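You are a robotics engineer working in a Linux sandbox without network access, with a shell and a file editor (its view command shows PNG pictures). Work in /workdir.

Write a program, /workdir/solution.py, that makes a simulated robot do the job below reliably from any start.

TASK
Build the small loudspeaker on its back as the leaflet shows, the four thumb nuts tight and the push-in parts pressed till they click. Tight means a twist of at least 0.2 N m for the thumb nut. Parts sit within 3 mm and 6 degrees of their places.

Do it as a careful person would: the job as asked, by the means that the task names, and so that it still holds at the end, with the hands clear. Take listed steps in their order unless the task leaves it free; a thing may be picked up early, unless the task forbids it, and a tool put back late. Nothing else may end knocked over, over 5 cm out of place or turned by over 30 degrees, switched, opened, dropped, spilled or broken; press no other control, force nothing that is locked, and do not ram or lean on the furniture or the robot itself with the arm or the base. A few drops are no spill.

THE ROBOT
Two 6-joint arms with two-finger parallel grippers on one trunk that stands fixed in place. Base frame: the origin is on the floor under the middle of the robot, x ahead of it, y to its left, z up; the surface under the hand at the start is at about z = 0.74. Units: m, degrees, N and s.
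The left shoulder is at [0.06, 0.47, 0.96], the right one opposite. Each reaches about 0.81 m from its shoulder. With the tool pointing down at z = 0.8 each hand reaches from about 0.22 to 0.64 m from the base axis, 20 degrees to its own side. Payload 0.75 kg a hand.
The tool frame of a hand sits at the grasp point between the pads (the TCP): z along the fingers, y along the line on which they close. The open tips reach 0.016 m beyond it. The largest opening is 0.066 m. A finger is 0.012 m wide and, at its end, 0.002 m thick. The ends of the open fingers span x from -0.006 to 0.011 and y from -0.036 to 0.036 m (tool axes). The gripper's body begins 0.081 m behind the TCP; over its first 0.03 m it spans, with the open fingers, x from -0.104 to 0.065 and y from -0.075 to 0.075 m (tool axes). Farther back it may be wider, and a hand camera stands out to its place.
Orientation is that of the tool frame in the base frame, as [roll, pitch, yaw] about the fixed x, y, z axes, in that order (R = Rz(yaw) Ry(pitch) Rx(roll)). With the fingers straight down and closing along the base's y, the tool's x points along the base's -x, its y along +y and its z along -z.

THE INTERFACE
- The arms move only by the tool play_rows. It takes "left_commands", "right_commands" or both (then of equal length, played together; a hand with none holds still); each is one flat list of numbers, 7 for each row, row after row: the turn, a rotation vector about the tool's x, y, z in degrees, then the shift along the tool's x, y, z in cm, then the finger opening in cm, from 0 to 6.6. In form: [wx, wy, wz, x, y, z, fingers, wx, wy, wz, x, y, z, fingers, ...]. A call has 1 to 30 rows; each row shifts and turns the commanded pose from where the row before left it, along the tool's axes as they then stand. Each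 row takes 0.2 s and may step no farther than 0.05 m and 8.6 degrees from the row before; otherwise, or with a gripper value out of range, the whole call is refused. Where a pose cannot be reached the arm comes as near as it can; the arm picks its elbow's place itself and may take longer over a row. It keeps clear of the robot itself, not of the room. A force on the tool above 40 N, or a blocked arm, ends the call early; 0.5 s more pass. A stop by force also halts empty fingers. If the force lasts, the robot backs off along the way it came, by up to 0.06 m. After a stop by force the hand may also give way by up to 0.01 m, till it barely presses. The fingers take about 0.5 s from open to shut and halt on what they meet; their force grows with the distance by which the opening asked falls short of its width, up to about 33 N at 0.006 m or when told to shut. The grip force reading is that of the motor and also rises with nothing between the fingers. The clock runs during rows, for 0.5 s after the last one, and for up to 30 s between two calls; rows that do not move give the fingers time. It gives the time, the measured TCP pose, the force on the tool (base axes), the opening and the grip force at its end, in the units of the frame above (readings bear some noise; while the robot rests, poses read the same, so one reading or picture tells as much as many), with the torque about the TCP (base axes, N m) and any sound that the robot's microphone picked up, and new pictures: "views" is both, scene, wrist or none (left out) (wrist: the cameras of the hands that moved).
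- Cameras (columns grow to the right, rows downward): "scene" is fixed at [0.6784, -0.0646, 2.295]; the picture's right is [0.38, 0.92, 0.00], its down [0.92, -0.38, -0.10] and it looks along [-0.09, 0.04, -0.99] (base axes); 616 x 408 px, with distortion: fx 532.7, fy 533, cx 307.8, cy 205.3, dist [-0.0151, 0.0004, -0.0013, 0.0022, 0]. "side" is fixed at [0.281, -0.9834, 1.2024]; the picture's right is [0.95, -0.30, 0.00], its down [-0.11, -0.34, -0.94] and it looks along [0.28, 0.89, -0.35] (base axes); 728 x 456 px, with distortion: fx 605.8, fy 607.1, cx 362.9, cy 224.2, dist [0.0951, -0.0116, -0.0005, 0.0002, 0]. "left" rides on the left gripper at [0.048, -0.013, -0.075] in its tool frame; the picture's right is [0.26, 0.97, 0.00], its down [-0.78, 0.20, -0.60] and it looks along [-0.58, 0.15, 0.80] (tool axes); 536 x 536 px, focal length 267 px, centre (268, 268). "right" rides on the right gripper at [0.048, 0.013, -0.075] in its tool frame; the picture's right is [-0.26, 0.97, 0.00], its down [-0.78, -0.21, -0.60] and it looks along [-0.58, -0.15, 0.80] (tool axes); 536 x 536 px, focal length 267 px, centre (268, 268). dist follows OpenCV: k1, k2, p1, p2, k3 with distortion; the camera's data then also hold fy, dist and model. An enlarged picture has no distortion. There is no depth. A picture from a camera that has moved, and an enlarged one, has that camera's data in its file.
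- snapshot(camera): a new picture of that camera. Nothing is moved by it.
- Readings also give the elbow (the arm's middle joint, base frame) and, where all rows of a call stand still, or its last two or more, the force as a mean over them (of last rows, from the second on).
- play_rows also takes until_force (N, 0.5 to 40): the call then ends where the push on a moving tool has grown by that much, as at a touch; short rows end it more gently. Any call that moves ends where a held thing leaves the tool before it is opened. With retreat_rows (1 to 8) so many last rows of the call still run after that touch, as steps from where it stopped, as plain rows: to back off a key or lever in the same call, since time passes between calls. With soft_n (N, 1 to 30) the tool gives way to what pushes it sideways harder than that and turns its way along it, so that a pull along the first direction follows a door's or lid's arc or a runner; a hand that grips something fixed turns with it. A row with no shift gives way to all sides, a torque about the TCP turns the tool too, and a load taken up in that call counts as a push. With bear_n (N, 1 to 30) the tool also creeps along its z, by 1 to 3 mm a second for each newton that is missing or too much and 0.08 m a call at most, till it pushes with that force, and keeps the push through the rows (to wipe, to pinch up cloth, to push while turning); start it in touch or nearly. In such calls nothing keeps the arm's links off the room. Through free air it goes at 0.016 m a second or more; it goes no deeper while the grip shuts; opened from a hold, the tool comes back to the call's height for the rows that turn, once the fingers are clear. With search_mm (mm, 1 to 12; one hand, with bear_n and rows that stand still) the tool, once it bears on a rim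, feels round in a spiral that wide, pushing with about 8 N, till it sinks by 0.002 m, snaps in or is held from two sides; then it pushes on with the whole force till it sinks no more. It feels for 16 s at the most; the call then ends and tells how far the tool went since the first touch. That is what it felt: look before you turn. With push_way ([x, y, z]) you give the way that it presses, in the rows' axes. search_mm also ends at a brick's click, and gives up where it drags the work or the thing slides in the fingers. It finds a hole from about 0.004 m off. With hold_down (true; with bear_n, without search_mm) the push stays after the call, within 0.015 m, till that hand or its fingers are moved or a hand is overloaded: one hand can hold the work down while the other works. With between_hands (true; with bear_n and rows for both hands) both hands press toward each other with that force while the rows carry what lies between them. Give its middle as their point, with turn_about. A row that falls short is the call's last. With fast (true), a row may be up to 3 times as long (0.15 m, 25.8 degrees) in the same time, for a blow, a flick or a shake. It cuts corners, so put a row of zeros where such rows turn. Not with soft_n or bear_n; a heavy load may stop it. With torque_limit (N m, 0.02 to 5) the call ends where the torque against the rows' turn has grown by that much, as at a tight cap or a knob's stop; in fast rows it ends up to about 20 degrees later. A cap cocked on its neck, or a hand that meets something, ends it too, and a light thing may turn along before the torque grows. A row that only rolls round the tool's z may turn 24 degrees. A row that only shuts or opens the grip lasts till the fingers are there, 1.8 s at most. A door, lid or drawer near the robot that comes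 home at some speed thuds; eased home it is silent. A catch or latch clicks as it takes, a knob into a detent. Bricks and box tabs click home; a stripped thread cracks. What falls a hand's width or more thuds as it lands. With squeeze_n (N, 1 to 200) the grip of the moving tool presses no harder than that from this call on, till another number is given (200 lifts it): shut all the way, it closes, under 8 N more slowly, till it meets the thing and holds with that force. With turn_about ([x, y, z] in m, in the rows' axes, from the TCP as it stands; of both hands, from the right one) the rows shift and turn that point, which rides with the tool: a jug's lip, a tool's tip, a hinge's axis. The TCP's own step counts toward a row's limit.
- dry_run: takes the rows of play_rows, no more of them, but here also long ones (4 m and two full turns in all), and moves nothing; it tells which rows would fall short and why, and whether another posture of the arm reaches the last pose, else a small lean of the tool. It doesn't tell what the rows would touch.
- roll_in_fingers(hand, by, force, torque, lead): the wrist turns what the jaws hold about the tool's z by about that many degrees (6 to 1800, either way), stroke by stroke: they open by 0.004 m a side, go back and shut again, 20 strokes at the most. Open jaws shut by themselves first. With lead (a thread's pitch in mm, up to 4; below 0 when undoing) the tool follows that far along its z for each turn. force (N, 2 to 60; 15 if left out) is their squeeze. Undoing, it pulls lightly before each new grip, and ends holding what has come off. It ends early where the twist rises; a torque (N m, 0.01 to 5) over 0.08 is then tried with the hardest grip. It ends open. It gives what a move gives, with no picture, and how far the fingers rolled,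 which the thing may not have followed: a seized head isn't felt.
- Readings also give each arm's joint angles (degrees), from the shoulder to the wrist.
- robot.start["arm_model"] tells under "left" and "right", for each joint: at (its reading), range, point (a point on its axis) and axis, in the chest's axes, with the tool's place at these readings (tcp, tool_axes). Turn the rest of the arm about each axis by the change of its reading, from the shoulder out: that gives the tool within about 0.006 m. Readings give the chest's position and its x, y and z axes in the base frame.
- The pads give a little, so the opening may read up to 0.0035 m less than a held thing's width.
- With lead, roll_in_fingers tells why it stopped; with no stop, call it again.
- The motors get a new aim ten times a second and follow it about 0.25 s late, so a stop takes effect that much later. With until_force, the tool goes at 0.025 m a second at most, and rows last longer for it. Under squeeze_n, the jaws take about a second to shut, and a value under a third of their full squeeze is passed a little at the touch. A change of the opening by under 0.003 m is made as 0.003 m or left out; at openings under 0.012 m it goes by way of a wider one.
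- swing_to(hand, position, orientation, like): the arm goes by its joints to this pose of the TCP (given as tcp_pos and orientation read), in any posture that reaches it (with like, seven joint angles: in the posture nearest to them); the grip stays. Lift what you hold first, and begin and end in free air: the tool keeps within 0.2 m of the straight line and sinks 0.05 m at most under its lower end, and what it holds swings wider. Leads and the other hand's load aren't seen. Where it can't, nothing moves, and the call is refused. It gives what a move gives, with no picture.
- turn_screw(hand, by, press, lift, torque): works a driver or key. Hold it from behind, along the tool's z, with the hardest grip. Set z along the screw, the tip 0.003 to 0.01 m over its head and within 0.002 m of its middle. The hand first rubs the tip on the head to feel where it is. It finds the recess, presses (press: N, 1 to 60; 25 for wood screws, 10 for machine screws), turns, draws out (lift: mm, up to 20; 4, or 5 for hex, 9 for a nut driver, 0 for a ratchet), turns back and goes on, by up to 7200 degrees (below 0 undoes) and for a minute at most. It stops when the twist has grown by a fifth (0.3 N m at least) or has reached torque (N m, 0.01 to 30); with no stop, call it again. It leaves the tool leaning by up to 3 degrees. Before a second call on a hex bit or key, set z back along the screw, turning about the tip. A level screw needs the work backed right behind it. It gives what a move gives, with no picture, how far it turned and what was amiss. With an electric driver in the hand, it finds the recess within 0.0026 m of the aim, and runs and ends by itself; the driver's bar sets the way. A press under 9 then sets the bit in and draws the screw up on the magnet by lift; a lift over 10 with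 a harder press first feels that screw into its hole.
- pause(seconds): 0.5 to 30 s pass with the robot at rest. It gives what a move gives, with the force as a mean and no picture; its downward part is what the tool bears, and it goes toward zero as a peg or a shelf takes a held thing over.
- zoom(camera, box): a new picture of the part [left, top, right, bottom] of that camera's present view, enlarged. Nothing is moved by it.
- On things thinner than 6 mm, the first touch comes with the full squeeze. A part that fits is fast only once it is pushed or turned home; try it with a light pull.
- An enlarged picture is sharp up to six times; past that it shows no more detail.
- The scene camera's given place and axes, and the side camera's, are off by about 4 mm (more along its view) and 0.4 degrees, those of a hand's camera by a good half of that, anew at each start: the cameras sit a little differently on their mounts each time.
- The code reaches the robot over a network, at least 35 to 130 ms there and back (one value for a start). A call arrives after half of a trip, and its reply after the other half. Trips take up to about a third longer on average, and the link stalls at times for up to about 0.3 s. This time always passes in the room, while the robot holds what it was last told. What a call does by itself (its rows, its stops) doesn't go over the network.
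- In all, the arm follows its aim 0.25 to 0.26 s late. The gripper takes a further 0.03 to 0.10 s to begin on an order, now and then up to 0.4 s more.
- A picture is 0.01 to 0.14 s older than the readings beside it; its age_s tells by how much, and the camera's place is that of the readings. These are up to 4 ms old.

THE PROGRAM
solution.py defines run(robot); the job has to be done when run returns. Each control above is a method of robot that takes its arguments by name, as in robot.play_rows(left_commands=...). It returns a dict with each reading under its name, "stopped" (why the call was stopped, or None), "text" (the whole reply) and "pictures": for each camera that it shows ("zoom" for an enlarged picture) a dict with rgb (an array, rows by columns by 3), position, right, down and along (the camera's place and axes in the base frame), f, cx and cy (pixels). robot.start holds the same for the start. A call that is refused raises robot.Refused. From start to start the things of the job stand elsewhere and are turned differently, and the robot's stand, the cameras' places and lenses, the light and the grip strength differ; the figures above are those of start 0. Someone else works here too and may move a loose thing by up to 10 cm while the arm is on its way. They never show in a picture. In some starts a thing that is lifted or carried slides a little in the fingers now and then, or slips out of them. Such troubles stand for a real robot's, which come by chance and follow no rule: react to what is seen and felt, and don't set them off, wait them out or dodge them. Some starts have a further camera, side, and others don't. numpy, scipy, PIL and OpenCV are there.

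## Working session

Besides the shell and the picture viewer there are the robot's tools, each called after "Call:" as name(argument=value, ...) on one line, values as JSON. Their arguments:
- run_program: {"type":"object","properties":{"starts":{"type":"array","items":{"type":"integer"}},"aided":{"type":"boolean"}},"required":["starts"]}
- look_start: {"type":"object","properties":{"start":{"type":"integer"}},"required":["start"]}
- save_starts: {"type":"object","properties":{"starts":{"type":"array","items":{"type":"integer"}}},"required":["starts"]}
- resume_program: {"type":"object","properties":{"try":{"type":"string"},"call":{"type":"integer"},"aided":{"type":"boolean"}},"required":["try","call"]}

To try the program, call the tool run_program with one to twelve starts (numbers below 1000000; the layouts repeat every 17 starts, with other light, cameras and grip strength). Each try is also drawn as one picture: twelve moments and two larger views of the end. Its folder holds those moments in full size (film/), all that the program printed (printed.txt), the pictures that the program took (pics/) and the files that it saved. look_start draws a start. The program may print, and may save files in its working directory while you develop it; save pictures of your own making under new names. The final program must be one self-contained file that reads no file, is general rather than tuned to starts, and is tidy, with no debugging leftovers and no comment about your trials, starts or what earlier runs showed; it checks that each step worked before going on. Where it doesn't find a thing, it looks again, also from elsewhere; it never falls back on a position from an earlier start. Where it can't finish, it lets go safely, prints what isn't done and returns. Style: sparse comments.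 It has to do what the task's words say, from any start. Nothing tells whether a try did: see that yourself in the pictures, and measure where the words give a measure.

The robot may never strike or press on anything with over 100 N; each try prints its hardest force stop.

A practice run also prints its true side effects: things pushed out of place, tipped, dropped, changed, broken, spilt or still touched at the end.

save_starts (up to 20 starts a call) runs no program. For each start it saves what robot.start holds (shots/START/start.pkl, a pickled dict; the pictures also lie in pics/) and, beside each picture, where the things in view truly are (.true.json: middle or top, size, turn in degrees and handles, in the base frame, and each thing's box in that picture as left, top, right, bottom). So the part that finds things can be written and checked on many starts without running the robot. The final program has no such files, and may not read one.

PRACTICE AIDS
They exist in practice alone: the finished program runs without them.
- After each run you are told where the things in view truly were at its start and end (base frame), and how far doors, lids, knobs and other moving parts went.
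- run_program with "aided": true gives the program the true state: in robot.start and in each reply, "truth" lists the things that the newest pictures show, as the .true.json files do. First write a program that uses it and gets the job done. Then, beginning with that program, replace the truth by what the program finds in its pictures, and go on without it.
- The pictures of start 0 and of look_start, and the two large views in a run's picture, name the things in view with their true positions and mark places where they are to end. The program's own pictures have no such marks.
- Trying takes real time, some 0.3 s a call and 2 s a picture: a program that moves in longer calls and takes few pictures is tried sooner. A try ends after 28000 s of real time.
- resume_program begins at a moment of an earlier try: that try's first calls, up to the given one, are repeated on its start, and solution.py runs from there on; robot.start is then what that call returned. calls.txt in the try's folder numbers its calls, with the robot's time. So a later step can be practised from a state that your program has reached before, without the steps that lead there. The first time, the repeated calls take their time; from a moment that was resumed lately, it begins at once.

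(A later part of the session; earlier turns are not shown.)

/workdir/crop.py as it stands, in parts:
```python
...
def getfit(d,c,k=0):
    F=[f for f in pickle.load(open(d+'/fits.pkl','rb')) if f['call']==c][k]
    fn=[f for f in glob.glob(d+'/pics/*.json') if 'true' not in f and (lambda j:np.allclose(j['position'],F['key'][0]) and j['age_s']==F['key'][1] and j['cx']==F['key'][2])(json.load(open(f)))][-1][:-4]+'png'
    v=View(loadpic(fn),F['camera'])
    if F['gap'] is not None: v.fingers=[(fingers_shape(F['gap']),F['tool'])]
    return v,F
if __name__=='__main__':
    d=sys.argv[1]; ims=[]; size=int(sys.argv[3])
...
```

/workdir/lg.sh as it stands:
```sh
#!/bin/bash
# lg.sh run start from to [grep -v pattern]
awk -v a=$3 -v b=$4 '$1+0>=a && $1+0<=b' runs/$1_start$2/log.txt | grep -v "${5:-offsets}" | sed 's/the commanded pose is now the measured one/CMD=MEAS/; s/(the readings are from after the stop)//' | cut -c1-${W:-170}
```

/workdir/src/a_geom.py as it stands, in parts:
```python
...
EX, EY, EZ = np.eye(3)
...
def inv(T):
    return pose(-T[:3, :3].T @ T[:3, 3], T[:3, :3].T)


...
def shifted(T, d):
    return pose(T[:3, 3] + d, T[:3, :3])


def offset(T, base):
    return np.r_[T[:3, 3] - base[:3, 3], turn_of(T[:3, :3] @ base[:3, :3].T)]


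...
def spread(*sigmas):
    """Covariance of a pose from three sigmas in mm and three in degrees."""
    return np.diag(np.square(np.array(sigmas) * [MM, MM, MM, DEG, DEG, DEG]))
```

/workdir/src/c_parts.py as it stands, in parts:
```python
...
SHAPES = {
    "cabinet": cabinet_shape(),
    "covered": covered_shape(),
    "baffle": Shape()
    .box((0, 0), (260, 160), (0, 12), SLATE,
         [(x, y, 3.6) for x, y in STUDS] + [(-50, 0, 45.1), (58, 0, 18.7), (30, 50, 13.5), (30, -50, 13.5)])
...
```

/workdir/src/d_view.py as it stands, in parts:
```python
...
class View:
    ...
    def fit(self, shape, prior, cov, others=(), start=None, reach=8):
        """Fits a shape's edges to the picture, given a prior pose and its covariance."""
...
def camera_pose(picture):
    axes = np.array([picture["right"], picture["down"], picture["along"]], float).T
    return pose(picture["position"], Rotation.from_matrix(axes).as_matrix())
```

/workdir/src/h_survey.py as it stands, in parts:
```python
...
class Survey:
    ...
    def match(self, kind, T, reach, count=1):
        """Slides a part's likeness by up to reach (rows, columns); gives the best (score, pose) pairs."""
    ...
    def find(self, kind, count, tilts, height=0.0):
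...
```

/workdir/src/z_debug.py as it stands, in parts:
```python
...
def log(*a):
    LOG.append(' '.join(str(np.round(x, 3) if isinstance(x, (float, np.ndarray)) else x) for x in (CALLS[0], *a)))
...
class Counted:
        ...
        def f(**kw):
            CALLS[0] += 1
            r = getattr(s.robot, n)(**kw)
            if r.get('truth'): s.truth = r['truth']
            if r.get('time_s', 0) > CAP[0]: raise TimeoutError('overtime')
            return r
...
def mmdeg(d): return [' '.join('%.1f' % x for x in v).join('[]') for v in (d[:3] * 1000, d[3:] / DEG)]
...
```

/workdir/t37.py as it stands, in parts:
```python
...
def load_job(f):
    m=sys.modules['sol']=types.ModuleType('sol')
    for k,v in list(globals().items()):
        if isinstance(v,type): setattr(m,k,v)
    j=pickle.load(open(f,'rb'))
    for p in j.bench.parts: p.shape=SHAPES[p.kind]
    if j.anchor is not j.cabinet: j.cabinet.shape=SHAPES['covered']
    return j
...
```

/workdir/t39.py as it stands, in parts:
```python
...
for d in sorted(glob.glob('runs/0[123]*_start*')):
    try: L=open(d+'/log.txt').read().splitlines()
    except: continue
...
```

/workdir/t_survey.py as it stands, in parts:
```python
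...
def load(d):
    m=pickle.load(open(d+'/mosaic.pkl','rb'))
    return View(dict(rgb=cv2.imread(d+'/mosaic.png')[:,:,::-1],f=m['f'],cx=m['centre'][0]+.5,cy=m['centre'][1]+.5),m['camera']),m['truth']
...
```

View /tmp/m.png

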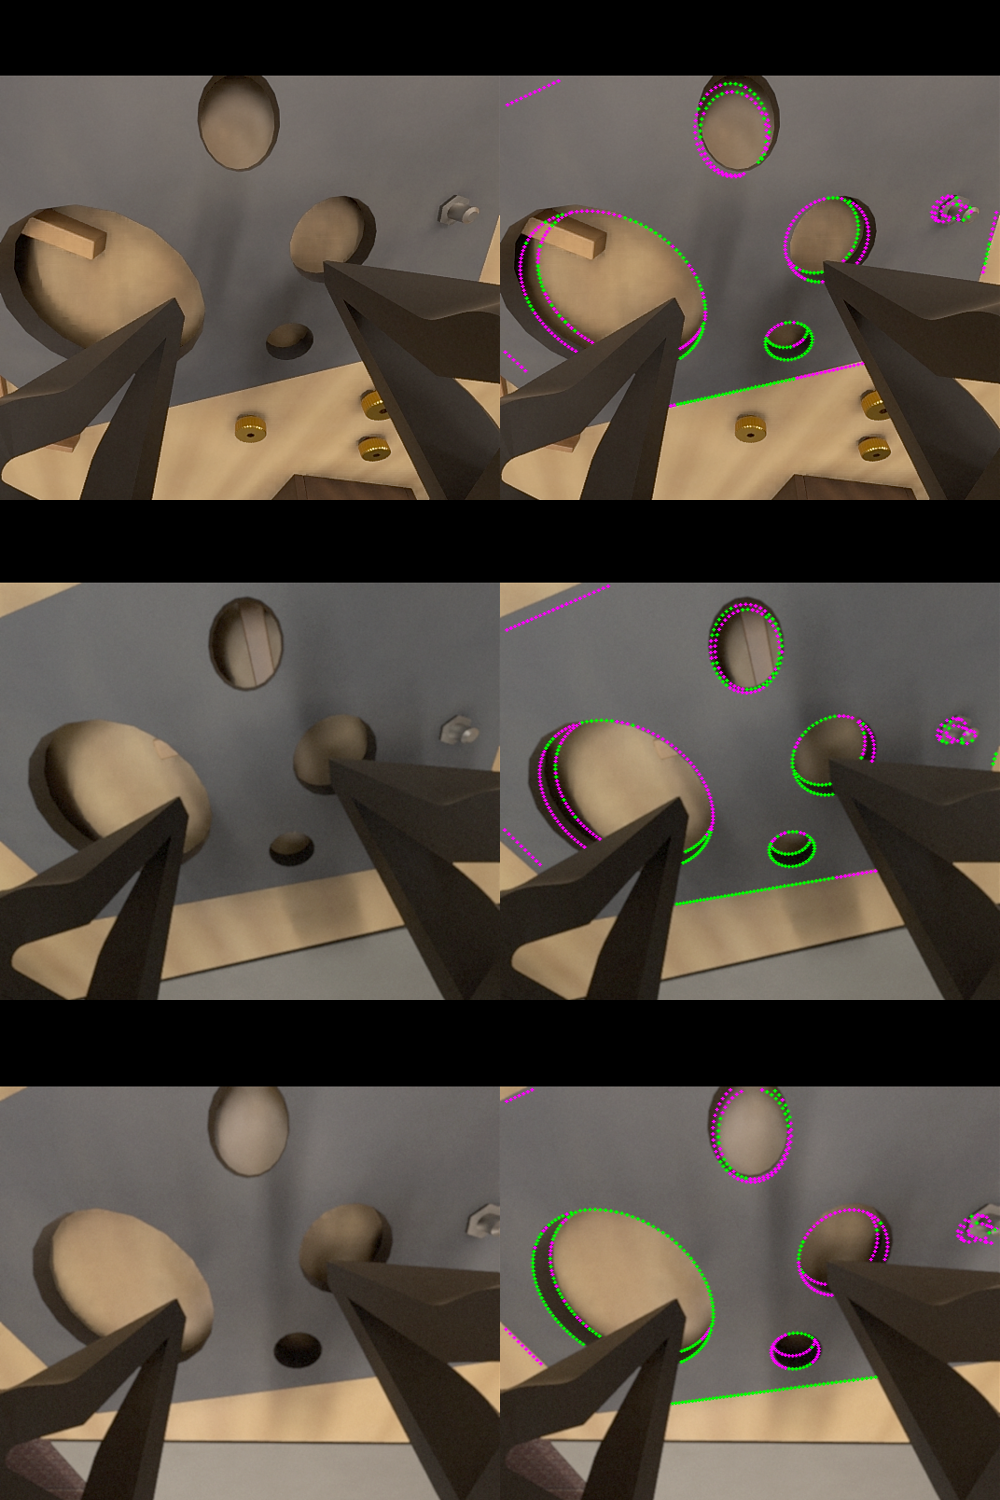

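```bash
cd /workdir; cat > t40.py <<'E'
exec(open('crop.py').read().split("if __name__")[0])
import re
cases=[]
for d in sorted(glob.glob('runs/03[03]_start*')):
    L=open(d+'/log.txt').read().splitlines(); want=False
    for l in L:
        if 'RELAY baffle' in l or 'INSTALL baffle' in l: want=True
        elif want and re.match(r'\d+ fit \d+ baffle',l):
            cases.append((d,int(l.split()[0]))); want=False
for d,c in cases:
    try: v,F=getfit(d,c)
    except Exception as e: print(d,c,e); continue
    sh=SHAPES['baffle']; cov=spread(6,6,6,5,5,5)+spread(2,2,2,.5,.5,.5); o=[(SHAPES[k],T) for k,T in F['others']]
    t=time.time(); f0=v.find(sh,F['prior'],cov,o); t0=time.time()-t
    f1=v.fit(sh,F['prior'],cov,o,f0.pose,16); f2=v.fit(sh,F['prior'],cov,o,f1.pose,16)
    f3=v.fit(sh,F['prior'],cov,o,None,16)
    hs=[v.fit(sh,F['prior'],cov,o,shifted(F['prior'],EZ*h),16) for h in (-.006,.006)]
    b=max([f0,f1,f2,f3,*hs],key=lambda f:f.quality)
    print(d[5:],c,'was %.2f now %.2f (%.1fs) again %.2f %.2f | plain16 %.2f | h %.2f %.2f'%(F['quality'],f0.quality,t0,f1.quality,f2.quality,f3.quality,hs[0].quality,hs[1].quality),*mmdeg(offset(b.pose,F['prior'])),flush=True)
E
python3 t40.py
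```

```text
030_start68 239 was 0.92 now 0.92 (0.3s) again 0.92 0.92 | plain16 0.92 | h 0.92 0.92 [1.3 -1.7 2.4] [-0.2 0.6 -0.2]
030_start68 254 was 0.94 now 0.94 (0.3s) again 0.94 0.94 | plain16 0.94 | h 0.94 0.94 [-1.6 0.8 1.6] [-0.3 0.1 0.0]
030_start68 269 was 0.92 now 0.92 (0.3s) again 0.92 0.92 | plain16 0.92 | h 0.92 0.92 [-0.3 0.2 0.9] [-0.3 0.1 0.1]
030_start68 284 was 0.92 now 0.92 (0.3s) again 0.92 0.92 | plain16 0.92 | h 0.92 0.92 [-0.0 -0.1 1.5] [-0.3 0.1 -0.1]
030_start68 299 was 0.92 now 0.92 (0.3s) again 0.92 0.92 | plain16 0.92 | h 0.92 0.92 [0.0 0.0 1.0] [-0.3 0.1 -0.2]
030_start68 314 was 0.93 now 0.93 (0.3s) again 0.93 0.93 | plain16 0.93 | h 0.93 0.93 [-0.5 -0.0 2.0] [-0.3 0.2 -0.3]
030_start68 330 was 0.94 now 0.94 (0.3s) again 0.94 0.94 | plain16 0.94 | h 0.94 0.94 [0.0 -0.0 1.7] [-0.3 0.1 0.1]
030_start68 344 was 0.92 now 0.92 (0.3s) again 0.92 0.92 | plain16 0.92 | h 0.92 0.92 [-0.3 0.2 1.1] [-0.3 0.1 -0.5]
030_start68 371 was 0.96 now 0.96 (0.3s) again 0.96 0.96 | plain16 0.96 | h 0.96 0.96 [3.1 -0.7 -2.2] [-0.5 0.5 -0.1]
030_start68 387 was 0.93 now 0.93 (0.3s) again 0.93 0.93 | plain16 0.93 | h 0.93 0.93 [-1.7 -0.7 1.6] [-0.3 0.2 -0.3]
030_start68 402 was 0.92 now 0.92 (0.3s) again 0.92 0.92 | plain16 0.92 | h 0.92 0.92 [-0.4 -0.1 1.1] [-0.3 0.1 0.3]
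030_start68 416 was 0.92 now 0.92 (0.3s) again 0.92 0.92 | plain16 0.92 | h 0.92 0.92 [-0.2 0.1 1.1] [-0.3 0.1 -0.2]
030_start68 432 was 0.99 now 0.98 (0.3s) again 0.98 0.98 | plain16 0.98 | h 0.98 0.98 [-1.4 0.7 1.5] [-0.4 -0.0 0.2]
030_start68 447 was 0.90 now 0.89 (0.3s) again 0.89 0.89 | plain16 0.89 | h 0.89 0.89 [-2.0 -0.7 0.1] [0.4 -0.4 -0.2]
030_start69 246 was 0.90 now 0.90 (0.3s) again 0.90 0.89 | plain16 0.90 | h 0.90 0.89 [-0.8 -0.3 -0.5] [0.5 0.6 -0.3]
030_start69 260 was 0.93 now 0.93 (0.3s) again 0.93 0.93 | plain16 0.93 | h 0.93 0.93 [-0.0 0.2 0.1] [0.1 0.4 0.5]
030_start70 260 was 0.95 now 0.92 (0.3s) again 0.92 0.92 | plain16 0.93 | h 0.96 0.93 [-0.4 1.0 3.3] [0.1 -0.2 0.0]
030_start70 278 was 0.43 now 0.40 (0.4s) again 0.46 0.78 | plain16 0.44 | h 0.29 0.46 [4.0 0.9 11.2] [-3.7 -3.5 0.7]
030_start70 293 was 0.86 now 0.86 (0.3s) again 0.86 0.86 | plain16 0.86 | h 0.56 0.86 [0.2 0.6 1.8] [-0.4 -0.6 0.3]
030_start71 166 was 0.89 now 0.89 (0.3s) again 0.89 0.89 | plain16 0.89 | h 0.89 0.89 [-3.3 -2.7 2.7] [0.3 0.0 0.0]
030_start72 209 was 0.94 now 0.94 (0.3s) again 0.94 0.94 | plain16 0.94 | h 0.94 0.94 [2.5 -0.3 0.2] [-0.3 0.1 0.1]
030_start73 484 was 0.50 now 0.52 (0.3s) again 0.51 0.58 | plain16 0.47 | h 0.46 0.53 [-4.7 3.4 3.4] [-0.8 -1.0 -0.0]
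030_start73 500 was 0.87 now 0.66 (0.3s) again 0.87 0.87 | plain16 0.49 | h 0.50 0.87 [-4.4 3.4 4.4] [0.6 0.9 -0.3]
030_start73 612 was 0.84 now 0.84 (0.3s) again 0.84 0.84 | plain16 0.39 | h 0.39 0.37 [-6.8 5.1 2.6] [0.2 0.7 -0.6]
030_start73 729 was 0.86 now 0.86 (0.3s) again 0.86 0.86 | plain16 0.41 | h 0.43 0.33 [-7.3 5.4 1.5] [0.0 0.7 -0.6]
030_start73 839 was 0.84 now 0.84 (0.3s) again 0.84 0.85 | plain16 0.33 | h 0.39 0.30 [-7.4 5.6 0.9] [-0.1 0.7 -0.5]
030_start73 948 was 0.86 now 0.86 (0.3s) again 0.86 0.86 | plain16 0.31 | h 0.44 0.31 [-7.6 5.8 0.7] [-0.0 0.8 -0.6]
030_start74 167 was 0.51 now 0.86 (0.3s) again 0.86 0.86 | plain16 0.37 | h 0.41 0.86 [-3.3 0.7 4.6] [2.5 1.8 -0.5]
030_start74 182 was 0.64 now 0.39 (0.3s) again 0.86 0.86 | plain16 0.47 | h 0.20 0.87 [-2.4 0.5 9.7] [0.6 -5.4 0.8]
030_start75 185 was 0.85 now 0.85 (0.3s) again 0.85 0.85 | plain16 0.85 | h 0.44 0.85 [1.0 3.1 5.7] [0.4 0.7 -0.2]
030_start76 196 was 0.87 now 0.87 (0.5s) again 0.87 0.87 | plain16 0.87 | h 0.31 0.87 [-4.7 -0.0 7.6] [0.1 0.5 -0.3]
030_start78 182 was 0.80 now 0.80 (0.3s) again 0.80 0.80 | plain16 0.80 | h 0.26 0.80 [-0.2 3.3 8.8] [0.5 0.6 0.2]
030_start80 137 was 0.83 now 0.84 (0.3s) again 0.84 0.83 | plain16 0.83 | h 0.81 0.84 [-2.8 -0.0 4.3] [0.8 0.4 0.0]
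030_start82 295 was 0.89 now 0.67 (0.3s) again 0.89 0.89 | plain16 0.89 | h 0.66 0.89 [-3.1 2.0 2.8] [0.3 0.6 -0.1]
033_start100 186 was 0.86 now 0.86 (0.3s) again 0.86 0.86 | plain16 0.86 | h 0.48 0.86 [-2.8 -1.6 2.2] [-0.0 0.7 -0.5]
033_start100 201 was 0.94 now 0.94 (0.3s) again 0.94 0.94 | plain16 0.94 | h 0.94 0.94 [-0.2 0.5 1.8] [-0.2 -0.4 -1.1]
033_start101 240 was 0.82 now 0.82 (0.3s) again 0.82 0.82 | plain16 0.82 | h 0.38 0.82 [-3.9 -0.3 6.0] [-0.5 0.3 -0.3]
033_start85 226 was 0.90 now 0.90 (0.3s) again 0.90 0.90 | plain16 0.90 | h 0.90 0.91 [-0.1 -2.4 4.0] [-0.0 0.2 -0.3]
033_start85 241 was 0.93 now 0.93 (0.3s) again 0.93 0.93 | plain16 0.93 | h 0.93 0.93 [0.4 -0.4 4.8] [0.3 -0.3 -0.3]
033_start87 221 was 0.92 now 0.92 (0.3s) again 0.92 0.92 | plain16 0.92 | h 0.91 0.92 [-0.7 -2.0 4.7] [-1.5 0.4 -0.1]
033_start87 237 was 0.42 now 0.42 (0.3s) again 0.44 0.45 | plain16 0.42 | h 0.25 0.45 [-1.3 0.0 7.5] [1.7 1.5 0.6]
033_start87 252 was 0.90 now 0.90 (0.3s) again 0.90 0.90 | plain16 0.90 | h 0.90 0.90 [-0.8 -0.4 1.7] [-0.4 -0.5 0.1]
033_start88 147 was 0.88 now 0.88 (0.3s) again 0.88 0.88 | plain16 0.88 | h 0.88 0.88 [0.9 -0.0 2.9] [0.6 0.0 0.1]
033_start89 204 was 0.93 now 0.93 (0.3s) again 0.93 0.93 | plain16 0.93 | h 0.93 0.93 [3.1 0.6 -1.7] [0.2 0.2 0.2]
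033_start90 329 was 0.46 now 0.46 (0.3s) again 0.80 0.80 | plain16 0.44 | h 0.39 0.45 [-5.6 1.2 6.9] [0.6 0.6 0.1]
033_start90 342 was 0.45 now 0.46 (0.3s) again 0.59 0.82 | plain16 0.45 | h 0.36 0.63 [-5.7 1.0 7.2] [0.6 0.6 0.1]
033_start90 355 was 0.66 now 0.66 (0.3s) again 0.83 0.83 | plain16 0.61 | h 0.40 0.83 [-5.8 1.0 6.8] [0.6 0.6 0.1]
033_start90 458 was 0.81 now 0.81 (0.3s) again 0.81 0.81 | plain16 0.44 | h 0.43 0.81 [-5.2 -0.4 5.2] [0.5 0.5 0.1]
033_start90 558 was 0.82 now 0.82 (0.3s) again 0.82 0.82 | plain16 0.82 | h 0.44 0.82 [-5.3 -1.1 5.0] [0.5 0.6 0.1]
033_start94 144 was 0.85 now 0.86 (0.3s) again 0.86 0.86 | plain16 0.86 | h 0.40 0.86 [-6.3 -3.6 3.4] [-0.2 0.3 -0.4]
033_start94 163 was 0.57 now 0.57 (0.3s) again 0.89 0.89 | plain16 0.89 | h 0.30 0.89 [-1.4 1.5 9.2] [-0.6 -3.5 0.1]
033_start96 219 was 0.81 now 0.81 (0.3s) again 0.81 0.81 | plain16 0.81 | h 0.81 0.81 [-5.1 -0.5 3.1] [-2.9 4.7 -0.6]
033_start96 235 was 0.94 now 0.94 (0.5s) again 0.94 0.94 | plain16 0.94 | h 0.94 0.94 [0.9 0.2 -0.1] [-0.4 0.2 -1.5]
033_start98 154 was 0.75 now 0.75 (0.3s) again 0.75 0.75 | plain16 0.75 | h 0.28 0.75 [-2.9 2.1 6.7] [1.6 0.3 0.3]
033_start98 169 was 0.49 now 0.48 (0.3s) again 0.80 0.80 | plain16 0.80 | h 0.31 0.80 [0.7 2.3 9.8] [1.3 -3.7 0.6]
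033_start98 185 was 0.89 now 0.89 (0.3s) again 0.89 0.89 | plain16 0.89 | h 0.89 0.89 [1.3 0.9 0.0] [0.5 -0.0 -0.2]
033_start99 157 was 0.31 now 0.31 (0.3s) again 0.31 0.34 | plain16 0.09 | h 0.18 0.06 [-17.3 -13.4 -6.0] [-0.9 -0.6 -1.1]
033_start99 172 was 0.70 now 0.70 (0.3s) again 0.88 0.88 | plain16 0.88 | h 0.69 0.88 [-2.8 2.5 2.9] [0.3 0.1 -0.2]
```

```bash
cd /workdir; W=130 ./lg.sh 033 90 355 445 "offsets\|cand\|found\|descend miss\| call \|rise\|TROUBLE" | head -120
```

```text
355 fit 165 baffle q 0.66 n 485 [-5.8 0.9 6.5] [0.4 0.6 0.1]
358 GRIP baffle gap 43.0 width 44.2
361 fit 166 baffle q 0.9 n 326 [-0.0 -0.5 0.2] [0.3 -0.4 -0.6]
361 hold baffle [  3.5 -17.1  13.6] [-0.009 -0.007 -1.   ]
364 fit 167 baffle q 0.8 n 249 [-0.5 -0.1 0.2] [-0.3 -0.3 -0.5]
364 hold baffle [  3.6 -17.1  13.7] [-0.007 -0.006 -1.   ]
364 fit 168 cabinet q 0.54 n 91 [0.7 2.2 4.1] [0.2 -0.2 -0.1]
364 fit 169 cabinet q 0.49 n 92 [0.3 4.6 2.3] [-0.0 -0.0 -0.5]
364 MISS baffle [1.3 -2.3 14.9] [-2.4 1.0 -0.4]
364 TRUTH baffle [0.296, 0.048, 0.859] -91.0 3 [0.84, 0.879]
366 fit 170 baffle q 0.84 n 251 [-0.5 -0.1 0.1] [-0.3 -0.2 -0.5]
366 hold baffle [  3.5 -17.1  13.7] [-0.006 -0.006 -1.   ]
366 fit 171 cabinet q 0.56 n 91 [0.3 2.3 3.6] [0.3 -0.2 -0.1]
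366 fit 172 cabinet q 0.56 n 89 [0.5 2.7 3.6] [0.1 -0.1 0.1]
366 MISS baffle [3.3 5.8 7.1] [0.8 -0.6 0.4]
366 TRUTH baffle [0.298, 0.055, 0.852] -90.0 1 [0.838, 0.865]
368 fit 173 baffle q 0.83 n 256 [-0.5 -0.1 0.0] [-0.5 -0.2 -0.5]
368 hold baffle [  3.6 -17.1  13.9] [-0.006 -0.009 -1.   ]
368 fit 174 cabinet q 0.32 n 67 [-0.9 -0.2 0.6] [-0.1 0.0 -0.3]
368 fit 175 cabinet q 0.37 n 64 [-0.2 5.3 0.6] [0.1 -0.1 0.1]
368 MISS baffle [0.7 -0.2 -0.8] [-0.4 0.2 -0.2]
368 TRUTH baffle [0.296, 0.049, 0.844] -91.0 1 [0.83, 0.857]
369 FED baffle 17.124 limit 15.5
371 WIGGLED baffle 11.751
372 FED baffle 5.564 limit 2.0
374 WIGGLED baffle 5.243
376 WIGGLED baffle 3.744
376 AGAIN
380 fit 176 baffle q 0.83 n 252 [-1.1 -0.2 1.8] [-1.6 -0.1 -0.1]
380 hold baffle [  3.  -17.   12.1] [-0.003 -0.028 -1.   ]
380 fit 177 cabinet q 0.7 n 118 [-1.3 2.7 2.5] [-0.0 -0.2 0.4]
380 fit 178 cabinet q 0.69 n 119 [-1.7 3.2 2.0] [-0.1 -0.1 0.5]
380 MISS baffle [2.2 -2.8 39.2] [-1.2 0.3 0.2]
380 TRUTH baffle [0.295, 0.05, 0.886] -90.0 2 [0.871, 0.902]
382 fit 179 baffle q 0.81 n 256 [-1.1 -0.3 1.8] [-1.6 0.1 -0.1]
382 hold baffle [  3.  -16.9  12.1] [-0.001 -0.028 -1.   ]
382 fit 180 cabinet q 0.55 n 82 [-0.4 -0.0 1.7] [0.1 -0.0 -0.0]
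382 fit 181 cabinet q 0.56 n 82 [-0.3 -0.0 1.7] [0.1 -0.0 0.1]
382 MISS baffle [0.2 2.7 4.9] [0.5 0.4 0.1]
382 TRUTH baffle [0.294, 0.055, 0.852] -90.0 1 [0.839, 0.865]
384 fit 182 baffle q 0.79 n 258 [-1.1 -0.3 1.8] [-1.6 0.1 -0.1]
384 hold baffle [  3.  -16.9  12.1] [-0.001 -0.028 -1.   ]
384 fit 183 cabinet q 0.55 n 77 [0.2 -0.2 1.7] [0.1 0.0 -0.1]
384 fit 184 cabinet q 0.56 n 77 [0.4 -0.3 1.7] [0.1 0.0 -0.0]
384 MISS baffle [0.4 1.6 1.9] [-0.3 -0.0 0.1]
384 TRUTH baffle [0.294, 0.054, 0.849] -90.0 1 [0.836, 0.862]
386 fit 185 baffle q 0.8 n 261 [-1.1 -0.3 1.7] [-1.8 0.1 -0.1]
386 hold baffle [  3.  -16.9  12.2] [-0.001 -0.031 -1.   ]
386 fit 186 cabinet q 0.37 n 60 [-0.0 1.0 0.8] [0.1 -0.0 -0.0]
386 fit 187 cabinet q 0.38 n 62 [0.5 1.4 0.4] [0.0 0.0 -0.0]
386 MISS baffle [-0.5 1.6 -2.2] [-0.3 0.2 -0.3]
386 TRUTH baffle [0.293, 0.053, 0.845] -90.0 0 [0.832, 0.858]
388 fit 188 baffle q 0.82 n 267 [-1.0 -0.3 1.8] [-1.4 -0.6 -0.2]
388 hold baffle [  3.1 -16.9  12.1] [-0.014 -0.025 -1.   ]
388 fit 189 cabinet q 0.46 n 57 [-0.3 0.4 1.3] [0.1 -0.0 -0.1]
388 fit 190 cabinet q 0.43 n 58 [-0.8 0.9 0.9] [0.0 -0.0 -0.2]
388 MISS baffle [1.8 0.8 -2.7] [0.2 -0.7 -0.0]
388 TRUTH baffle [0.295, 0.053, 0.845] -90.0 1 [0.832, 0.858]
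390 fit 191 baffle q 0.79 n 256 [-0.9 -0.3 1.9] [-1.2 -0.7 -0.2]
390 hold baffle [  3.1 -17.   12. ] [-0.014 -0.021 -1.   ]
390 fit 192 cabinet q 0.48 n 74 [-0.0 0.0 1.8] [0.1 -0.0 -0.1]
390 fit 193 cabinet q 0.48 n 74 [-0.1 0.1 1.7] [0.1 -0.0 -0.1]
390 MISS baffle [0.4 1.9 0.8] [0.1 -0.0 0.1]
390 TRUTH baffle [0.294, 0.054, 0.848] -90.0 0 [0.836, 0.86]
392 fit 194 baffle q 0.79 n 256 [-0.9 -0.3 1.9] [-1.2 -0.6 -0.2]
392 hold baffle [  3.1 -17.   12. ] [-0.014 -0.021 -1.   ]
392 fit 195 cabinet q 0.51 n 73 [-0.5 0.2 1.9] [0.1 -0.0 -0.1]
392 fit 196 cabinet q 0.49 n 69 [-1.1 0.5 1.6] [0.1 -0.0 -0.3]
392 MISS baffle [1.4 1.2 0.6] [-0.0 0.1 0.1]
392 TRUTH baffle [0.295, 0.053, 0.848] -90.0 0 [0.835, 0.86]
393 FED baffle 21.889 limit 15.5
395 WIGGLED baffle 21.145
397 WIGGLED baffle 20.336
397 AGAIN
400 fit 197 baffle q 0.83 n 250 [-1.3 -0.3 3.7] [-2.3 0.2 -0.1]
400 hold baffle [  2.7 -17.   10.2] [ 0.001 -0.04  -0.999]
400 fit 198 cabinet q 0.74 n 116 [-0.7 0.8 0.5] [-0.1 -0.0 0.1]
400 MISS baffle [0.8 -0.0 41.9] [-1.0 0.8 0.3]
400 TRUTH baffle [0.294, 0.053, 0.889] -90.0 2 [0.873, 0.905]
402 fit 199 baffle q 0.8 n 255 [-1.4 -0.3 3.6] [-2.2 0.3 -0.1]
402 hold baffle [  2.7 -17.   10.3] [ 0.002 -0.039 -0.999]
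402 fit 200 cabinet q 0.52 n 66 [-0.0 -0.2 1.4] [0.1 0.0 -0.1]
402 fit 201 cabinet q 0.56 n 70 [-0.0 -0.2 1.4] [0.1 -0.0 -0.3]
402 MISS baffle [0.2 1.0 1.9] [-0.3 0.1 -0.1]
402 TRUTH baffle [0.293, 0.054, 0.849] -90.0 1 [0.835, 0.862]
404 fit 202 baffle q 0.8 n 261 [-1.4 -0.4 3.6] [-2.2 0.3 -0.1]
404 hold baffle [  2.7 -17.   10.3] [ 0.002 -0.039 -0.999]
404 fit 203 cabinet q 0.58 n 67 [0.1 -0.4 1.4] [0.1 0.0 -0.1]
404 fit 204 cabinet q 0.57 n 67 [0.3 -0.5 1.5] [0.1 -0.0 -0.2]
404 MISS baffle [1.9 2.1 0.0] [-0.0 -0.0 0.0]
404 TRUTH baffle [0.295, 0.055, 0.847] -90.0 0 [0.834, 0.86]
406 fit 205 baffle q 0.81 n 258 [-1.4 -0.4 3.5] [-2.2 0.2 -0.1]
406 hold baffle [  2.7 -17.   10.4] [ 0.002 -0.038 -0.999]
406 fit 206 cabinet q 0.57 n 65 [-0.3 -0.2 1.4] [0.1 -0.0 -0.2]
406 fit 207 cabinet q 0.55 n 67 [-0.5 -0.2 1.4] [0.1 -0.0 -0.3]
406 MISS baffle [0.9 2.5 -0.0] [0.1 0.2 -0.2]
406 TRUTH baffle [0.294, 0.055, 0.847] -90.0 0 [0.834, 0.86]
408 fit 208 baffle q 0.8 n 261 [-1.4 -0.4 3.5] [-2.3 -0.0 -0.1]
408 hold baffle [  2.7 -16.9  10.4] [-0.003 -0.041 -0.999]
408 fit 209 cabinet q 0.44 n 55 [-0.2 0.7 0.4] [0.1 0.0 -0.0]
408 fit 210 cabinet q 0.45 n 56 [-0.4 0.8 0.4] [0.1 0.0 -0.0]
408 MISS baffle [-1.1 1.9 -3.0] [-0.3 0.0 0.5]
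408 TRUTH baffle [0.292, 0.054, 0.844] -90.0 1 [0.831, 0.857]
410 fit 211 baffle q 0.79 n 256 [-1.4 -0.3 3.7] [-1.8 -0.2 -0.2]
410 hold baffle [  2.7 -17.   10.2] [-0.005 -0.032 -0.999]
410 fit 212 cabinet q 0.51 n 62 [0.0 0.1 1.3] [0.1 0.0 -0.1]
410 fit 213 cabinet q 0.54 n 66 [-0.1 0.2 1.1] [0.1 -0.0 -0.3]
410 MISS baffle [0.7 1.5 -1.9] [0.4 0.2 -0.1]
410 TRUTH baffle [0.293, 0.054, 0.845] -90.0 0 [0.833, 0.857]
412 fit 214 baffle q 0.81 n 254 [-1.3 -0.3 3.7] [-1.8 -0.4 -0.1]
412 hold baffle [  2.7 -17.   10.2] [-0.009 -0.032 -0.999]
412 fit 215 cabinet q 0.52 n 69 [0.1 -0.4 1.4] [0.1 0.0 -0.1]
412 fit 216 cabinet q 0.53 n 70 [0.4 -0.6 1.4] [0.1 -0.0 -0.2]
412 MISS baffle [0.2 1.7 1.2] [-0.1 -0.1 0.1]
412 TRUTH baffle [0.293, 0.054, 0.848] -90.0 1 [0.835, 0.861]
413 FED baffle 22.332 limit 15.5
415 WIGGLED baffle 22.18
417 WIGGLED baffle 21.345
417 AGAIN
420 fit 217 baffle q 0.34 n 249 [-1.7 0.2 0.8] [-0.4 -1.5 -0.1]
```

```bash
cd /workdir; W=150 ./lg.sh 033 90 130 310 "offsets\|cand\|found\|descend miss\| call \|rise\|fit \|hold" | cut -c1-110 | head -120; W=120 ./lg.sh 033 90 418 600 "offsets\|cand\|found\|descend miss\| call \|rise\|fit \|hold\|MISS\|TRUTH baffle"
```

```text
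130 MISS board [-0.5 -0.5 0.2] [0.0 0.4 -0.1]
130 TRUTH board [0.294, -0.023, 0.782] -91.0 1 [0.769, 0.795]
131 FED board 1.21 limit 3.9
132 SUNK -0.211
134 PRESSED 14 -1.16
137 SEATED board 0.888 [-0.2 0.0 -0.8] [0.3 -0.4 -0.3] ['snap']
137 TRUTH board [0.294, -0.023, 0.769] -91.0 0 [0.756, 0.781]
137 TRUTH cabinet [0.295, 0.049, 0.785] -91.0 0 [0.74, 0.831]
137 CHECKPOINT block
137 INSTALL block left [0.434 0.445 0.74 ]
144 GRIP block gap 49.1 width 49.4
149 MISS block [-0.6 4.1 99.5] [0.8 -0.3 -0.1]
149 TRUTH block [0.271, 0.103, 0.873] 90.0 3 [0.86, 0.887]
151 MISS block [-2.7 -0.5 -0.1] [-1.0 2.3 0.6]
151 TRUTH block [0.27, 0.1, 0.773] 90.0 3 [0.76, 0.787]
153 MISS block [-1.2 -1.5 -0.8] [0.0 -0.6 -0.3]
153 TRUTH block [0.271, 0.098, 0.773] 89.0 1 [0.761, 0.786]
155 MISS block [-0.6 -0.1 0.5] [0.3 0.1 0.0]
155 TRUTH block [0.272, 0.099, 0.774] 89.0 1 [0.762, 0.787]
156 FED block 1.464 limit 2.0
157 FED block -1.077 limit 2.0
158 MISS block [-1.1 0.7 -1.2] [-0.4 -0.4 -0.3]
158 TRUTH block [0.271, 0.1, 0.762] 90.0 1 [0.75, 0.775]
161 SEATED block 0.821 [-0.4 0.6 -1.6] [0.6 1.6 0.2] []
161 TRUTH block [0.271, 0.1, 0.762] 90.0 0 [0.75, 0.774]
161 TRUTH cabinet [0.295, 0.049, 0.785] -91.0 0 [0.74, 0.831]
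161 CHECKPOINT block
161 INSTALL block left [0.609 0.446 0.74 ]
168 GRIP block gap 49.1 width 49.4
173 MISS block [-2.6 4.5 61.9] [2.1 2.2 0.4]
173 TRUTH block [0.318, 0.104, 0.836] -90.0 2 [0.823, 0.849]
175 MISS block [3.6 -2.6 1.7] [0.1 -3.6 -0.2]
175 TRUTH block [0.321, 0.096, 0.775] -91.0 3 [0.762, 0.788]
177 MISS block [-0.6 -1.7 -1.2] [-0.1 1.6 -0.3]
177 TRUTH block [0.319, 0.097, 0.773] -90.0 1 [0.761, 0.785]
179 SLID [-2.9 -0.3 -1.5] [-1.6 2.4 0.1]
179 MISS block [-1.7 -3.0 -1.8] [-1.4 2.7 0.9]
179 TRUTH block [0.319, 0.096, 0.774] -90.0 1 [0.762, 0.786]
181 MISS block [0.4 -2.1 -0.7] [-0.5 -0.0 0.1]
181 TRUTH block [0.321, 0.097, 0.775] -91.0 3 [0.762, 0.788]
183 MISS block [-1.0 -2.6 -0.7] [-0.1 0.4 0.1]
183 TRUTH block [0.319, 0.096, 0.775] -91.0 3 [0.762, 0.789]
185 MISS block [0.9 -2.4 -1.0] [-0.2 0.1 -0.4]
185 TRUTH block [0.321, 0.096, 0.775] -91.0 3 [0.761, 0.788]
186 FED block 3.132 limit 2.0
188 WIGGLED block 2.092
190 WIGGLED block 1.592
191 FED block 1.267 limit 2.0
192 MISS block [1.1 -4.5 3.3] [-0.6 2.9 0.3]
192 TRUTH block [0.322, 0.095, 0.768] -91.0 0 [0.756, 0.78]
195 SEATED block 0.735 [2.3 -4.1 3.4] [2.0 3.3 -0.4] []
195 TRUTH block [0.322, 0.094, 0.768] -91.0 0 [0.756, 0.78]
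195 TRUTH cabinet [0.295, 0.049, 0.785] -91.0 0 [0.74, 0.831]
206 AT SEAT block 0.955 [3.1 -5.1 5.1] [-0.0 -1.1 0.3]
206 INSTALL block left [0.321 0.095 0.755]
212 GRIP block gap 49.3 width 49.4
217 MISS block [-2.9 5.0 26.9] [1.6 2.0 -0.4]
217 TRUTH block [0.317, 0.104, 0.8] -90.0 2 [0.788, 0.813]
219 MISS block [1.4 -1.7 0.7] [-0.1 -0.2 0.1]
219 TRUTH block [0.321, 0.097, 0.775] -90.0 5 [0.76, 0.789]
221 MISS block [0.3 -2.1 1.2] [-0.7 0.4 0.3]
221 TRUTH block [0.32, 0.097, 0.775] -90.0 4 [0.761, 0.789]
223 MISS block [0.1 -2.7 -0.9] [-0.2 0.2 -0.1]
223 TRUTH block [0.32, 0.096, 0.773] -90.0 4 [0.759, 0.787]
225 MISS block [3.2 -1.7 -1.6] [-0.2 -2.0 0.0]
225 TRUTH block [0.322, 0.097, 0.772] -90.0 4 [0.758, 0.786]
227 MISS block [-2.1 -2.4 -0.1] [-0.2 2.6 0.0]
227 TRUTH block [0.318, 0.097, 0.774] -90.0 2 [0.761, 0.787]
229 MISS block [1.1 -2.8 0.3] [-0.1 0.2 -0.1]
229 TRUTH block [0.321, 0.096, 0.774] -90.0 4 [0.76, 0.788]
230 FED block 4.359 limit 2.0
232 WIGGLED block 3.319
234 WIGGLED block 1.818
235 FED block 1.091 limit 2.0
236 MISS block [0.7 -6.1 2.5] [-1.6 1.2 -0.1]
236 TRUTH block [0.32, 0.094, 0.766] -90.0 4 [0.752, 0.78]
239 SEATED block 0.619 [1.3 -3.6 3.2] [1.7 1.0 -1.5] []
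239 TRUTH block [0.32, 0.094, 0.765] -90.0 8 [0.75, 0.781]
239 TRUTH cabinet [0.295, 0.05, 0.785] -90.0 0 [0.74, 0.831]
250 AT SEAT block 0.826 [1.1 -5.5 2.6] [-3.2 -1.2 1.6]
250 INSTALL block left [0.319 0.095 0.752]
256 GRIP block gap 49.3 width 49.4
261 MISS block [-1.4 3.5 63.0] [1.6 -2.1 0.1]
261 TRUTH block [0.318, 0.103, 0.837] 89.0 3 [0.824, 0.851]
263 MISS block [-0.8 -1.9 -0.9] [-0.1 6.3 -0.2]
263 TRUTH block [0.32, 0.097, 0.774] 89.0 4 [0.76, 0.788]
265 MISS block [0.8 -1.9 0.5] [-0.4 0.1 0.0]
265 TRUTH block [0.32, 0.098, 0.775] 89.0 3 [0.762, 0.788]
267 MISS block [0.4 -2.3 1.5] [-0.2 0.4 -0.1]
267 TRUTH block [0.32, 0.097, 0.776] 89.0 3 [0.763, 0.79]
269 MISS block [0.6 -2.4 0.7] [-0.2 0.3 0.1]
269 TRUTH block [0.32, 0.097, 0.775] 89.0 3 [0.762, 0.789]
271 MISS block [-0.1 -2.3 0.1] [-0.1 0.4 -0.1]
271 TRUTH block [0.32, 0.097, 0.775] 89.0 3 [0.761, 0.788]
273 MISS block [0.2 -3.3 -1.0] [-0.1 0.3 0.1]
273 TRUTH block [0.32, 0.096, 0.773] 89.0 3 [0.76, 0.787]
274 FED block 4.015 limit 2.0
276 WIGGLED block 3.707
278 WIGGLED block 3.221
279 FED block 3.012 limit 2.0
281 WIGGLED block 2.177
283 WIGGLED block 0.499
284 MISS block [3.1 -7.2 4.0] [-2.1 -2.9 2.0]
284 TRUTH block [0.322, 0.093, 0.768] 91.0 3 [0.754, 0.782]
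287 SEATED block 0.955 [4.0 -6.5 4.9] [0.8 2.0 0.8] []
287 TRUTH block [0.323, 0.093, 0.768] 91.0 0 [0.756, 0.78]
287 TRUTH cabinet [0.295, 0.05, 0.785] -90.0 0 [0.74, 0.831]
298 AT SEAT block 0.953 [4.7 -7.6 3.3] [-0.2 -1.2 1.4]
298 INSTALL block left [0.323 0.093 0.753]
304 GRIP block gap 49.1 width 49.4
309 MISS block [-2.6 4.7 27.7] [1.8 1.7 -0.2]
309 TRUTH block [0.318, 0.104, 0.802] 90.0 3 [0.789, 0.816]
420 SLID [-1.4 -0.3 5.1] [-2.8 0.4 -0.2]
433 FED baffle 22.295 limit 15.5
435 WIGGLED baffle 22.273
437 WIGGLED baffle 21.983
437 AGAIN
440 REFUSED [  65.   38.  -36.    3.   77. -115.] [  4.  58. -51.   9.  83. 101.] [0.297 0.048 0.952] [ 0.643 -0.4    0.
454 INSTALL baffle right [ 0.638 -0.393  0.749]
460 GRIP baffle gap 43.0 width 44.2
479 FED baffle 17.484 limit 15.5
481 WIGGLED baffle 9.519
482 FED baffle 3.688 limit 2.0
484 WIGGLED baffle 3.183
486 WIGGLED baffle 2.199
486 AGAIN
495 FED baffle 22.107 limit 15.5
497 WIGGLED baffle 21.821
499 WIGGLED baffle 20.918
499 AGAIN
515 FED baffle 21.771 limit 15.5
517 WIGGLED baffle 21.59
519 WIGGLED baffle 21.015
519 AGAIN
522 SLID [-1.6 -0.4 3.2] [-3.5 1.0 -0.6]
533 FED baffle 21.775 limit 15.5
535 WIGGLED baffle 21.885
537 WIGGLED baffle 21.568
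537 AGAIN
540 REFUSED [  65.   37.  -34.    2.   76. -115.] [  4.  58. -52.  10.  83. 101.] [0.295 0.047 0.955] [ 0.641 -0.399  0.
554 INSTALL baffle right [ 0.637 -0.393  0.748]
561 GRIP baffle gap 43.0 width 44.2
578 FED baffle 22.105 limit 15.5
580 WIGGLED baffle 11.365
581 FED baffle 4.426 limit 2.0
583 WIGGLED baffle 2.714
585 WIGGLED baffle 1.653
589 SEATED baffle 0.887 [0.0 -0.0 0.2] [-0.1 0.1 0.0] []
589 TRUTH cabinet [0.294, 0.048, 0.785] -90.0 0 [0.74, 0.831]
589 CHECKPOINT nut
589 INSTALL nut left [0.305 0.263 0.74 ]
597 GRIP nut gap 25.8 width 26.0
```

```bash
cd /workdir; W=190 ./lg.sh 033 90 262 275 "cand\|found\|TRUTH"; cat > t41.py <<'E'
exec(open('t37.py').read().split("if __name__")[0])
import re
d='runs/033_start'+sys.argv[1]; j=load_job(sorted(glob.glob(d+'/ck_*'))[0]); A={a.side[0]:a for a in j.arms}
L=open(d+'/log.txt').read().splitlines(); calls={}
for l in L:
    m=re.match(r'(\d+) call (\w) \S+ \[\s*(\S+)\s+(\S+)\s+([^\]]+)\]',l)
    if m: calls[int(m[1])]=(m[2],np.array([float(m[k]) for k in (3,4,5)]))
J=[json.load(open(f)) for f in glob.glob(d+'/pics/*.json') if 'true' not in f]
seen=set()
for F in pickle.load(open(d+'/fits.pkl','rb')):
    c=F['call']
    if F['gap'] is None or c in seen or c-1 not in calls or not int(sys.argv[2])<=c<=int(sys.argv[3]): continue
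    seen.add(c); p=[x for x in J if np.allclose(x['position'],F['key'][0]) and x['age_s']==F['key'][1]][0]
    s,r=calls[c-1]; print(c,F['kind'],(camera_pose(p)@inv(A[s].stated_mount))[:3,3]*1000-r)
E
python3 t41.py 90 140 290
```

```text
262 call l 383.5 [313.2  94.6 786.8] 49.3 [3.7, -2.6, 5.2] -0.13 -123.0
262 descend miss [-0.1 0.2 -0.5] [0.2 -0.0 0.1] lead [-0.1 -0.3  0.3 -0.1 -0.3 -0.2]
263 fit 121 block q 0.81 n 149 [3.6 0.3 -1.2] [-0.0 1.4 -0.4]
263 hold block [ 6.3 -0.2 27.3] [ 0.026  0.001 -1.   ]
263 fit 122 cabinet q 0.84 n 336 [0.7 -0.3 0.3] [0.0 -0.1 0.0]
263 offsets left [ 0.5  0.  -0.3 -0.3  1.9  4.8] [5.9 -2.4 -3.5]
263 MISS block [-0.8 -1.9 -0.9] [-0.1 6.3 -0.2]
264 call l 386.2 [311.3  94.6 787.5] 49.3 [1.8, -2.2, 4.8] -0.08 -116.7
264 descend miss [0.1 0.7 -0.0] [-0.1 -0.1 0.0] lead [-0.1 -0.2  0.1 -0.2 -0.1 -0.2]
265 fit 123 block q 0.79 n 151 [3.7 0.2 -0.8] [-0.2 1.5 -0.4]
265 hold block [ 6.2 -0.1 27.3] [ 0.028 -0.002 -1.   ]
265 fit 124 cabinet q 0.89 n 275 [0.2 -0.1 -0.2] [0.0 -0.0 0.1]
265 offsets left [ 0.5  0.  -0.3 -0.3  1.9  4.8] [5.9 -2.4 -3.5]
265 MISS block [0.8 -1.9 0.5] [-0.4 0.1 0.0]
266 call l 388.9 [311.2  94.2 788.5] 49.3 [2.2, -2.4, 4.9] -0.07 -116.8
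266 descend miss [0.3 0.1 1.5] [0.0 0.1 -0.0] lead [-0.2 -0.1  0.2 -0.1 -0.3 -0.3]
267 fit 125 block q 0.79 n 150 [3.7 0.2 -0.8] [-0.2 1.5 -0.4]
267 hold block [ 6.2 -0.2 27.3] [ 0.029 -0.003 -1.   ]
267 fit 126 cabinet q 0.72 n 333 [0.2 0.3 -0.2] [0.0 -0.0 0.0]
267 fit 127 cabinet q 0.72 n 333 [0.2 0.4 -0.2] [0.0 -0.0 0.1]
267 fit 128 cabinet q 0.72 n 333 [0.2 0.4 -0.2] [0.0 -0.0 0.1]
267 offsets left [ 0.5  0.  -0.3 -0.3  1.9  4.8] [5.9 -2.4 -3.5]
267 MISS block [0.4 -2.3 1.5] [-0.2 0.4 -0.1]
268 call l 396.0 [311.1  94.1 787.7] 49.3 [2.6, -3.0, 3.9] -0.06 -116.5
268 descend miss [0.2 -0.3 0.7] [-0.1 0.0 0.1] lead [-0.2 -0.1  0.2 -0.1 -0.3 -0.3]
269 fit 129 block q 0.79 n 149 [3.7 0.2 -0.9] [-0.2 1.5 -0.4]
269 hold block [ 6.2 -0.1 27.4] [ 0.029 -0.002 -1.   ]
269 fit 130 cabinet q 0.88 n 262 [0.2 0.2 -0.1] [0.1 0.0 0.0]
269 offsets left [ 0.5  0.  -0.3 -0.3  1.9  4.8] [5.9 -2.4 -3.5]
269 MISS block [0.6 -2.4 0.7] [-0.2 0.3 0.1]
270 call l 398.8 [310.6  94.2 787. ] 49.3 [1.8, -2.6, 4.3] -0.03 -116.7
270 descend miss [-0.4 -0.2 -0.1] [0.0 0.2 -0.1] lead [-0.2 -0.2  0.2 -0.  -0.4 -0.3]
271 fit 131 block q 0.81 n 150 [3.6 0.2 -0.9] [-0.2 1.6 -0.4]
271 hold block [ 6.2 -0.2 27.3] [ 0.03  -0.002 -1.   ]
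271 fit 132 cabinet q 0.84 n 317 [0.0 0.1 -0.2] [0.0 0.1 0.0]
271 offsets left [ 0.5  0.  -0.3 -0.3  1.9  4.8] [5.9 -2.4 -3.5]
271 MISS block [-0.1 -2.3 0.1] [-0.1 0.4 -0.1]
272 call l 401.6 [310.5  93.5 785.5] 49.3 [1.8, -2.2, 4.7] -0.03 -116.4
272 descend miss [-0.3 -0.8 -1.4] [0.0 0.1 0.1] lead [-0.2 -0.2  0.3  0.  -0.4 -0.3]
273 fit 133 block q 0.8 n 153 [3.7 0.2 -0.7] [-0.1 1.6 -0.4]
273 hold block [ 6.2 -0.2 27.2] [ 0.03  -0.001 -1.   ]
273 fit 134 cabinet q 0.82 n 319 [0.1 0.3 -0.3] [0.0 0.1 0.1]
273 offsets left [ 0.5  0.  -0.3 -0.3  1.9  4.8] [5.9 -2.4 -3.5]
273 MISS block [0.2 -3.3 -1.0] [-0.1 0.3 0.1]
274 call l 403.3 [311.1  93.3 780.2] 49.3 [4.1, -5.1, 14.1] 0.04 -116.4
274 FED block 4.015 limit 2.0
275 call l 404.3 [311.2  93.1 780.1] 49.1 [2.4, -2.4, 15.4] 0.01 -116.4
142 block [-0.53  0.14  0.04]
146 block [-0.49  0.06  0.26]
149 block [-0.47 -0.03  0.18]
151 block [-0.4  -0.06 -0.2 ]
153 block [-0.23  0.12  0.16]
155 block [-0.38  0.35 -0.18]
158 block [-0.34  0.05 -0.04]
161 cabinet [-0.37  0.2   0.16]
166 block [-1.12 -0.9  -0.26]
170 block [-1.09 -0.85  0.19]
173 block [ 0.21 -1.83  0.21]
175 block [ 0.66 -2.02 -0.13]
177 block [ 0.01 -1.73 -0.55]
179 block [ 0.7  -2.14  0.16]
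181 block [ 0.49 -2.11 -0.12]
183 block [ 0.21 -2.19 -0.19]
185 block [ 0.53 -2.12  0.1 ]
192 block [ 0.76 -2.21  0.19]
195 cabinet [ 0.43 -1.89  0.32]
206 cabinet [ 1.24 -0.24  0.02]
210 block [ 0.95 -1.96  0.01]
214 block [ 0.34 -2.03  0.53]
217 block [ 0.2  -1.39  0.25]
219 block [ 0.4  -2.02  0.27]
221 block [ 0.54 -2.05  0.24]
223 block [ 0.64 -2.23  0.08]
225 block [ 0.8  -2.22  0.15]
227 block [ 0.63 -2.1   0.23]
229 block [ 0.35 -1.81  0.18]
236 block [ 0.46 -1.92  0.3 ]
239 cabinet [ 0.46 -2.03  0.4 ]
250 cabinet [ 1.26  0.14 -0.07]
254 block [-0.47  0.03 -0.56]
258 block [-0.39  0.21 -0.03]
261 block [ 0.66 -2.29  0.19]
263 block [ 0.69 -2.15 -0.04]
265 block [ 0.43 -2.15 -0.04]
267 block [ 0.3  -1.92  0.03]
269 block [ 0.56 -2.05  0.17]
271 block [ 0.38 -2.08  0.09]
273 block [ 0.67 -2.2   0.14]
284 block [ 0.6  -1.76  0.21]
287 cabinet [ 0.22 -1.63  0.24]
```

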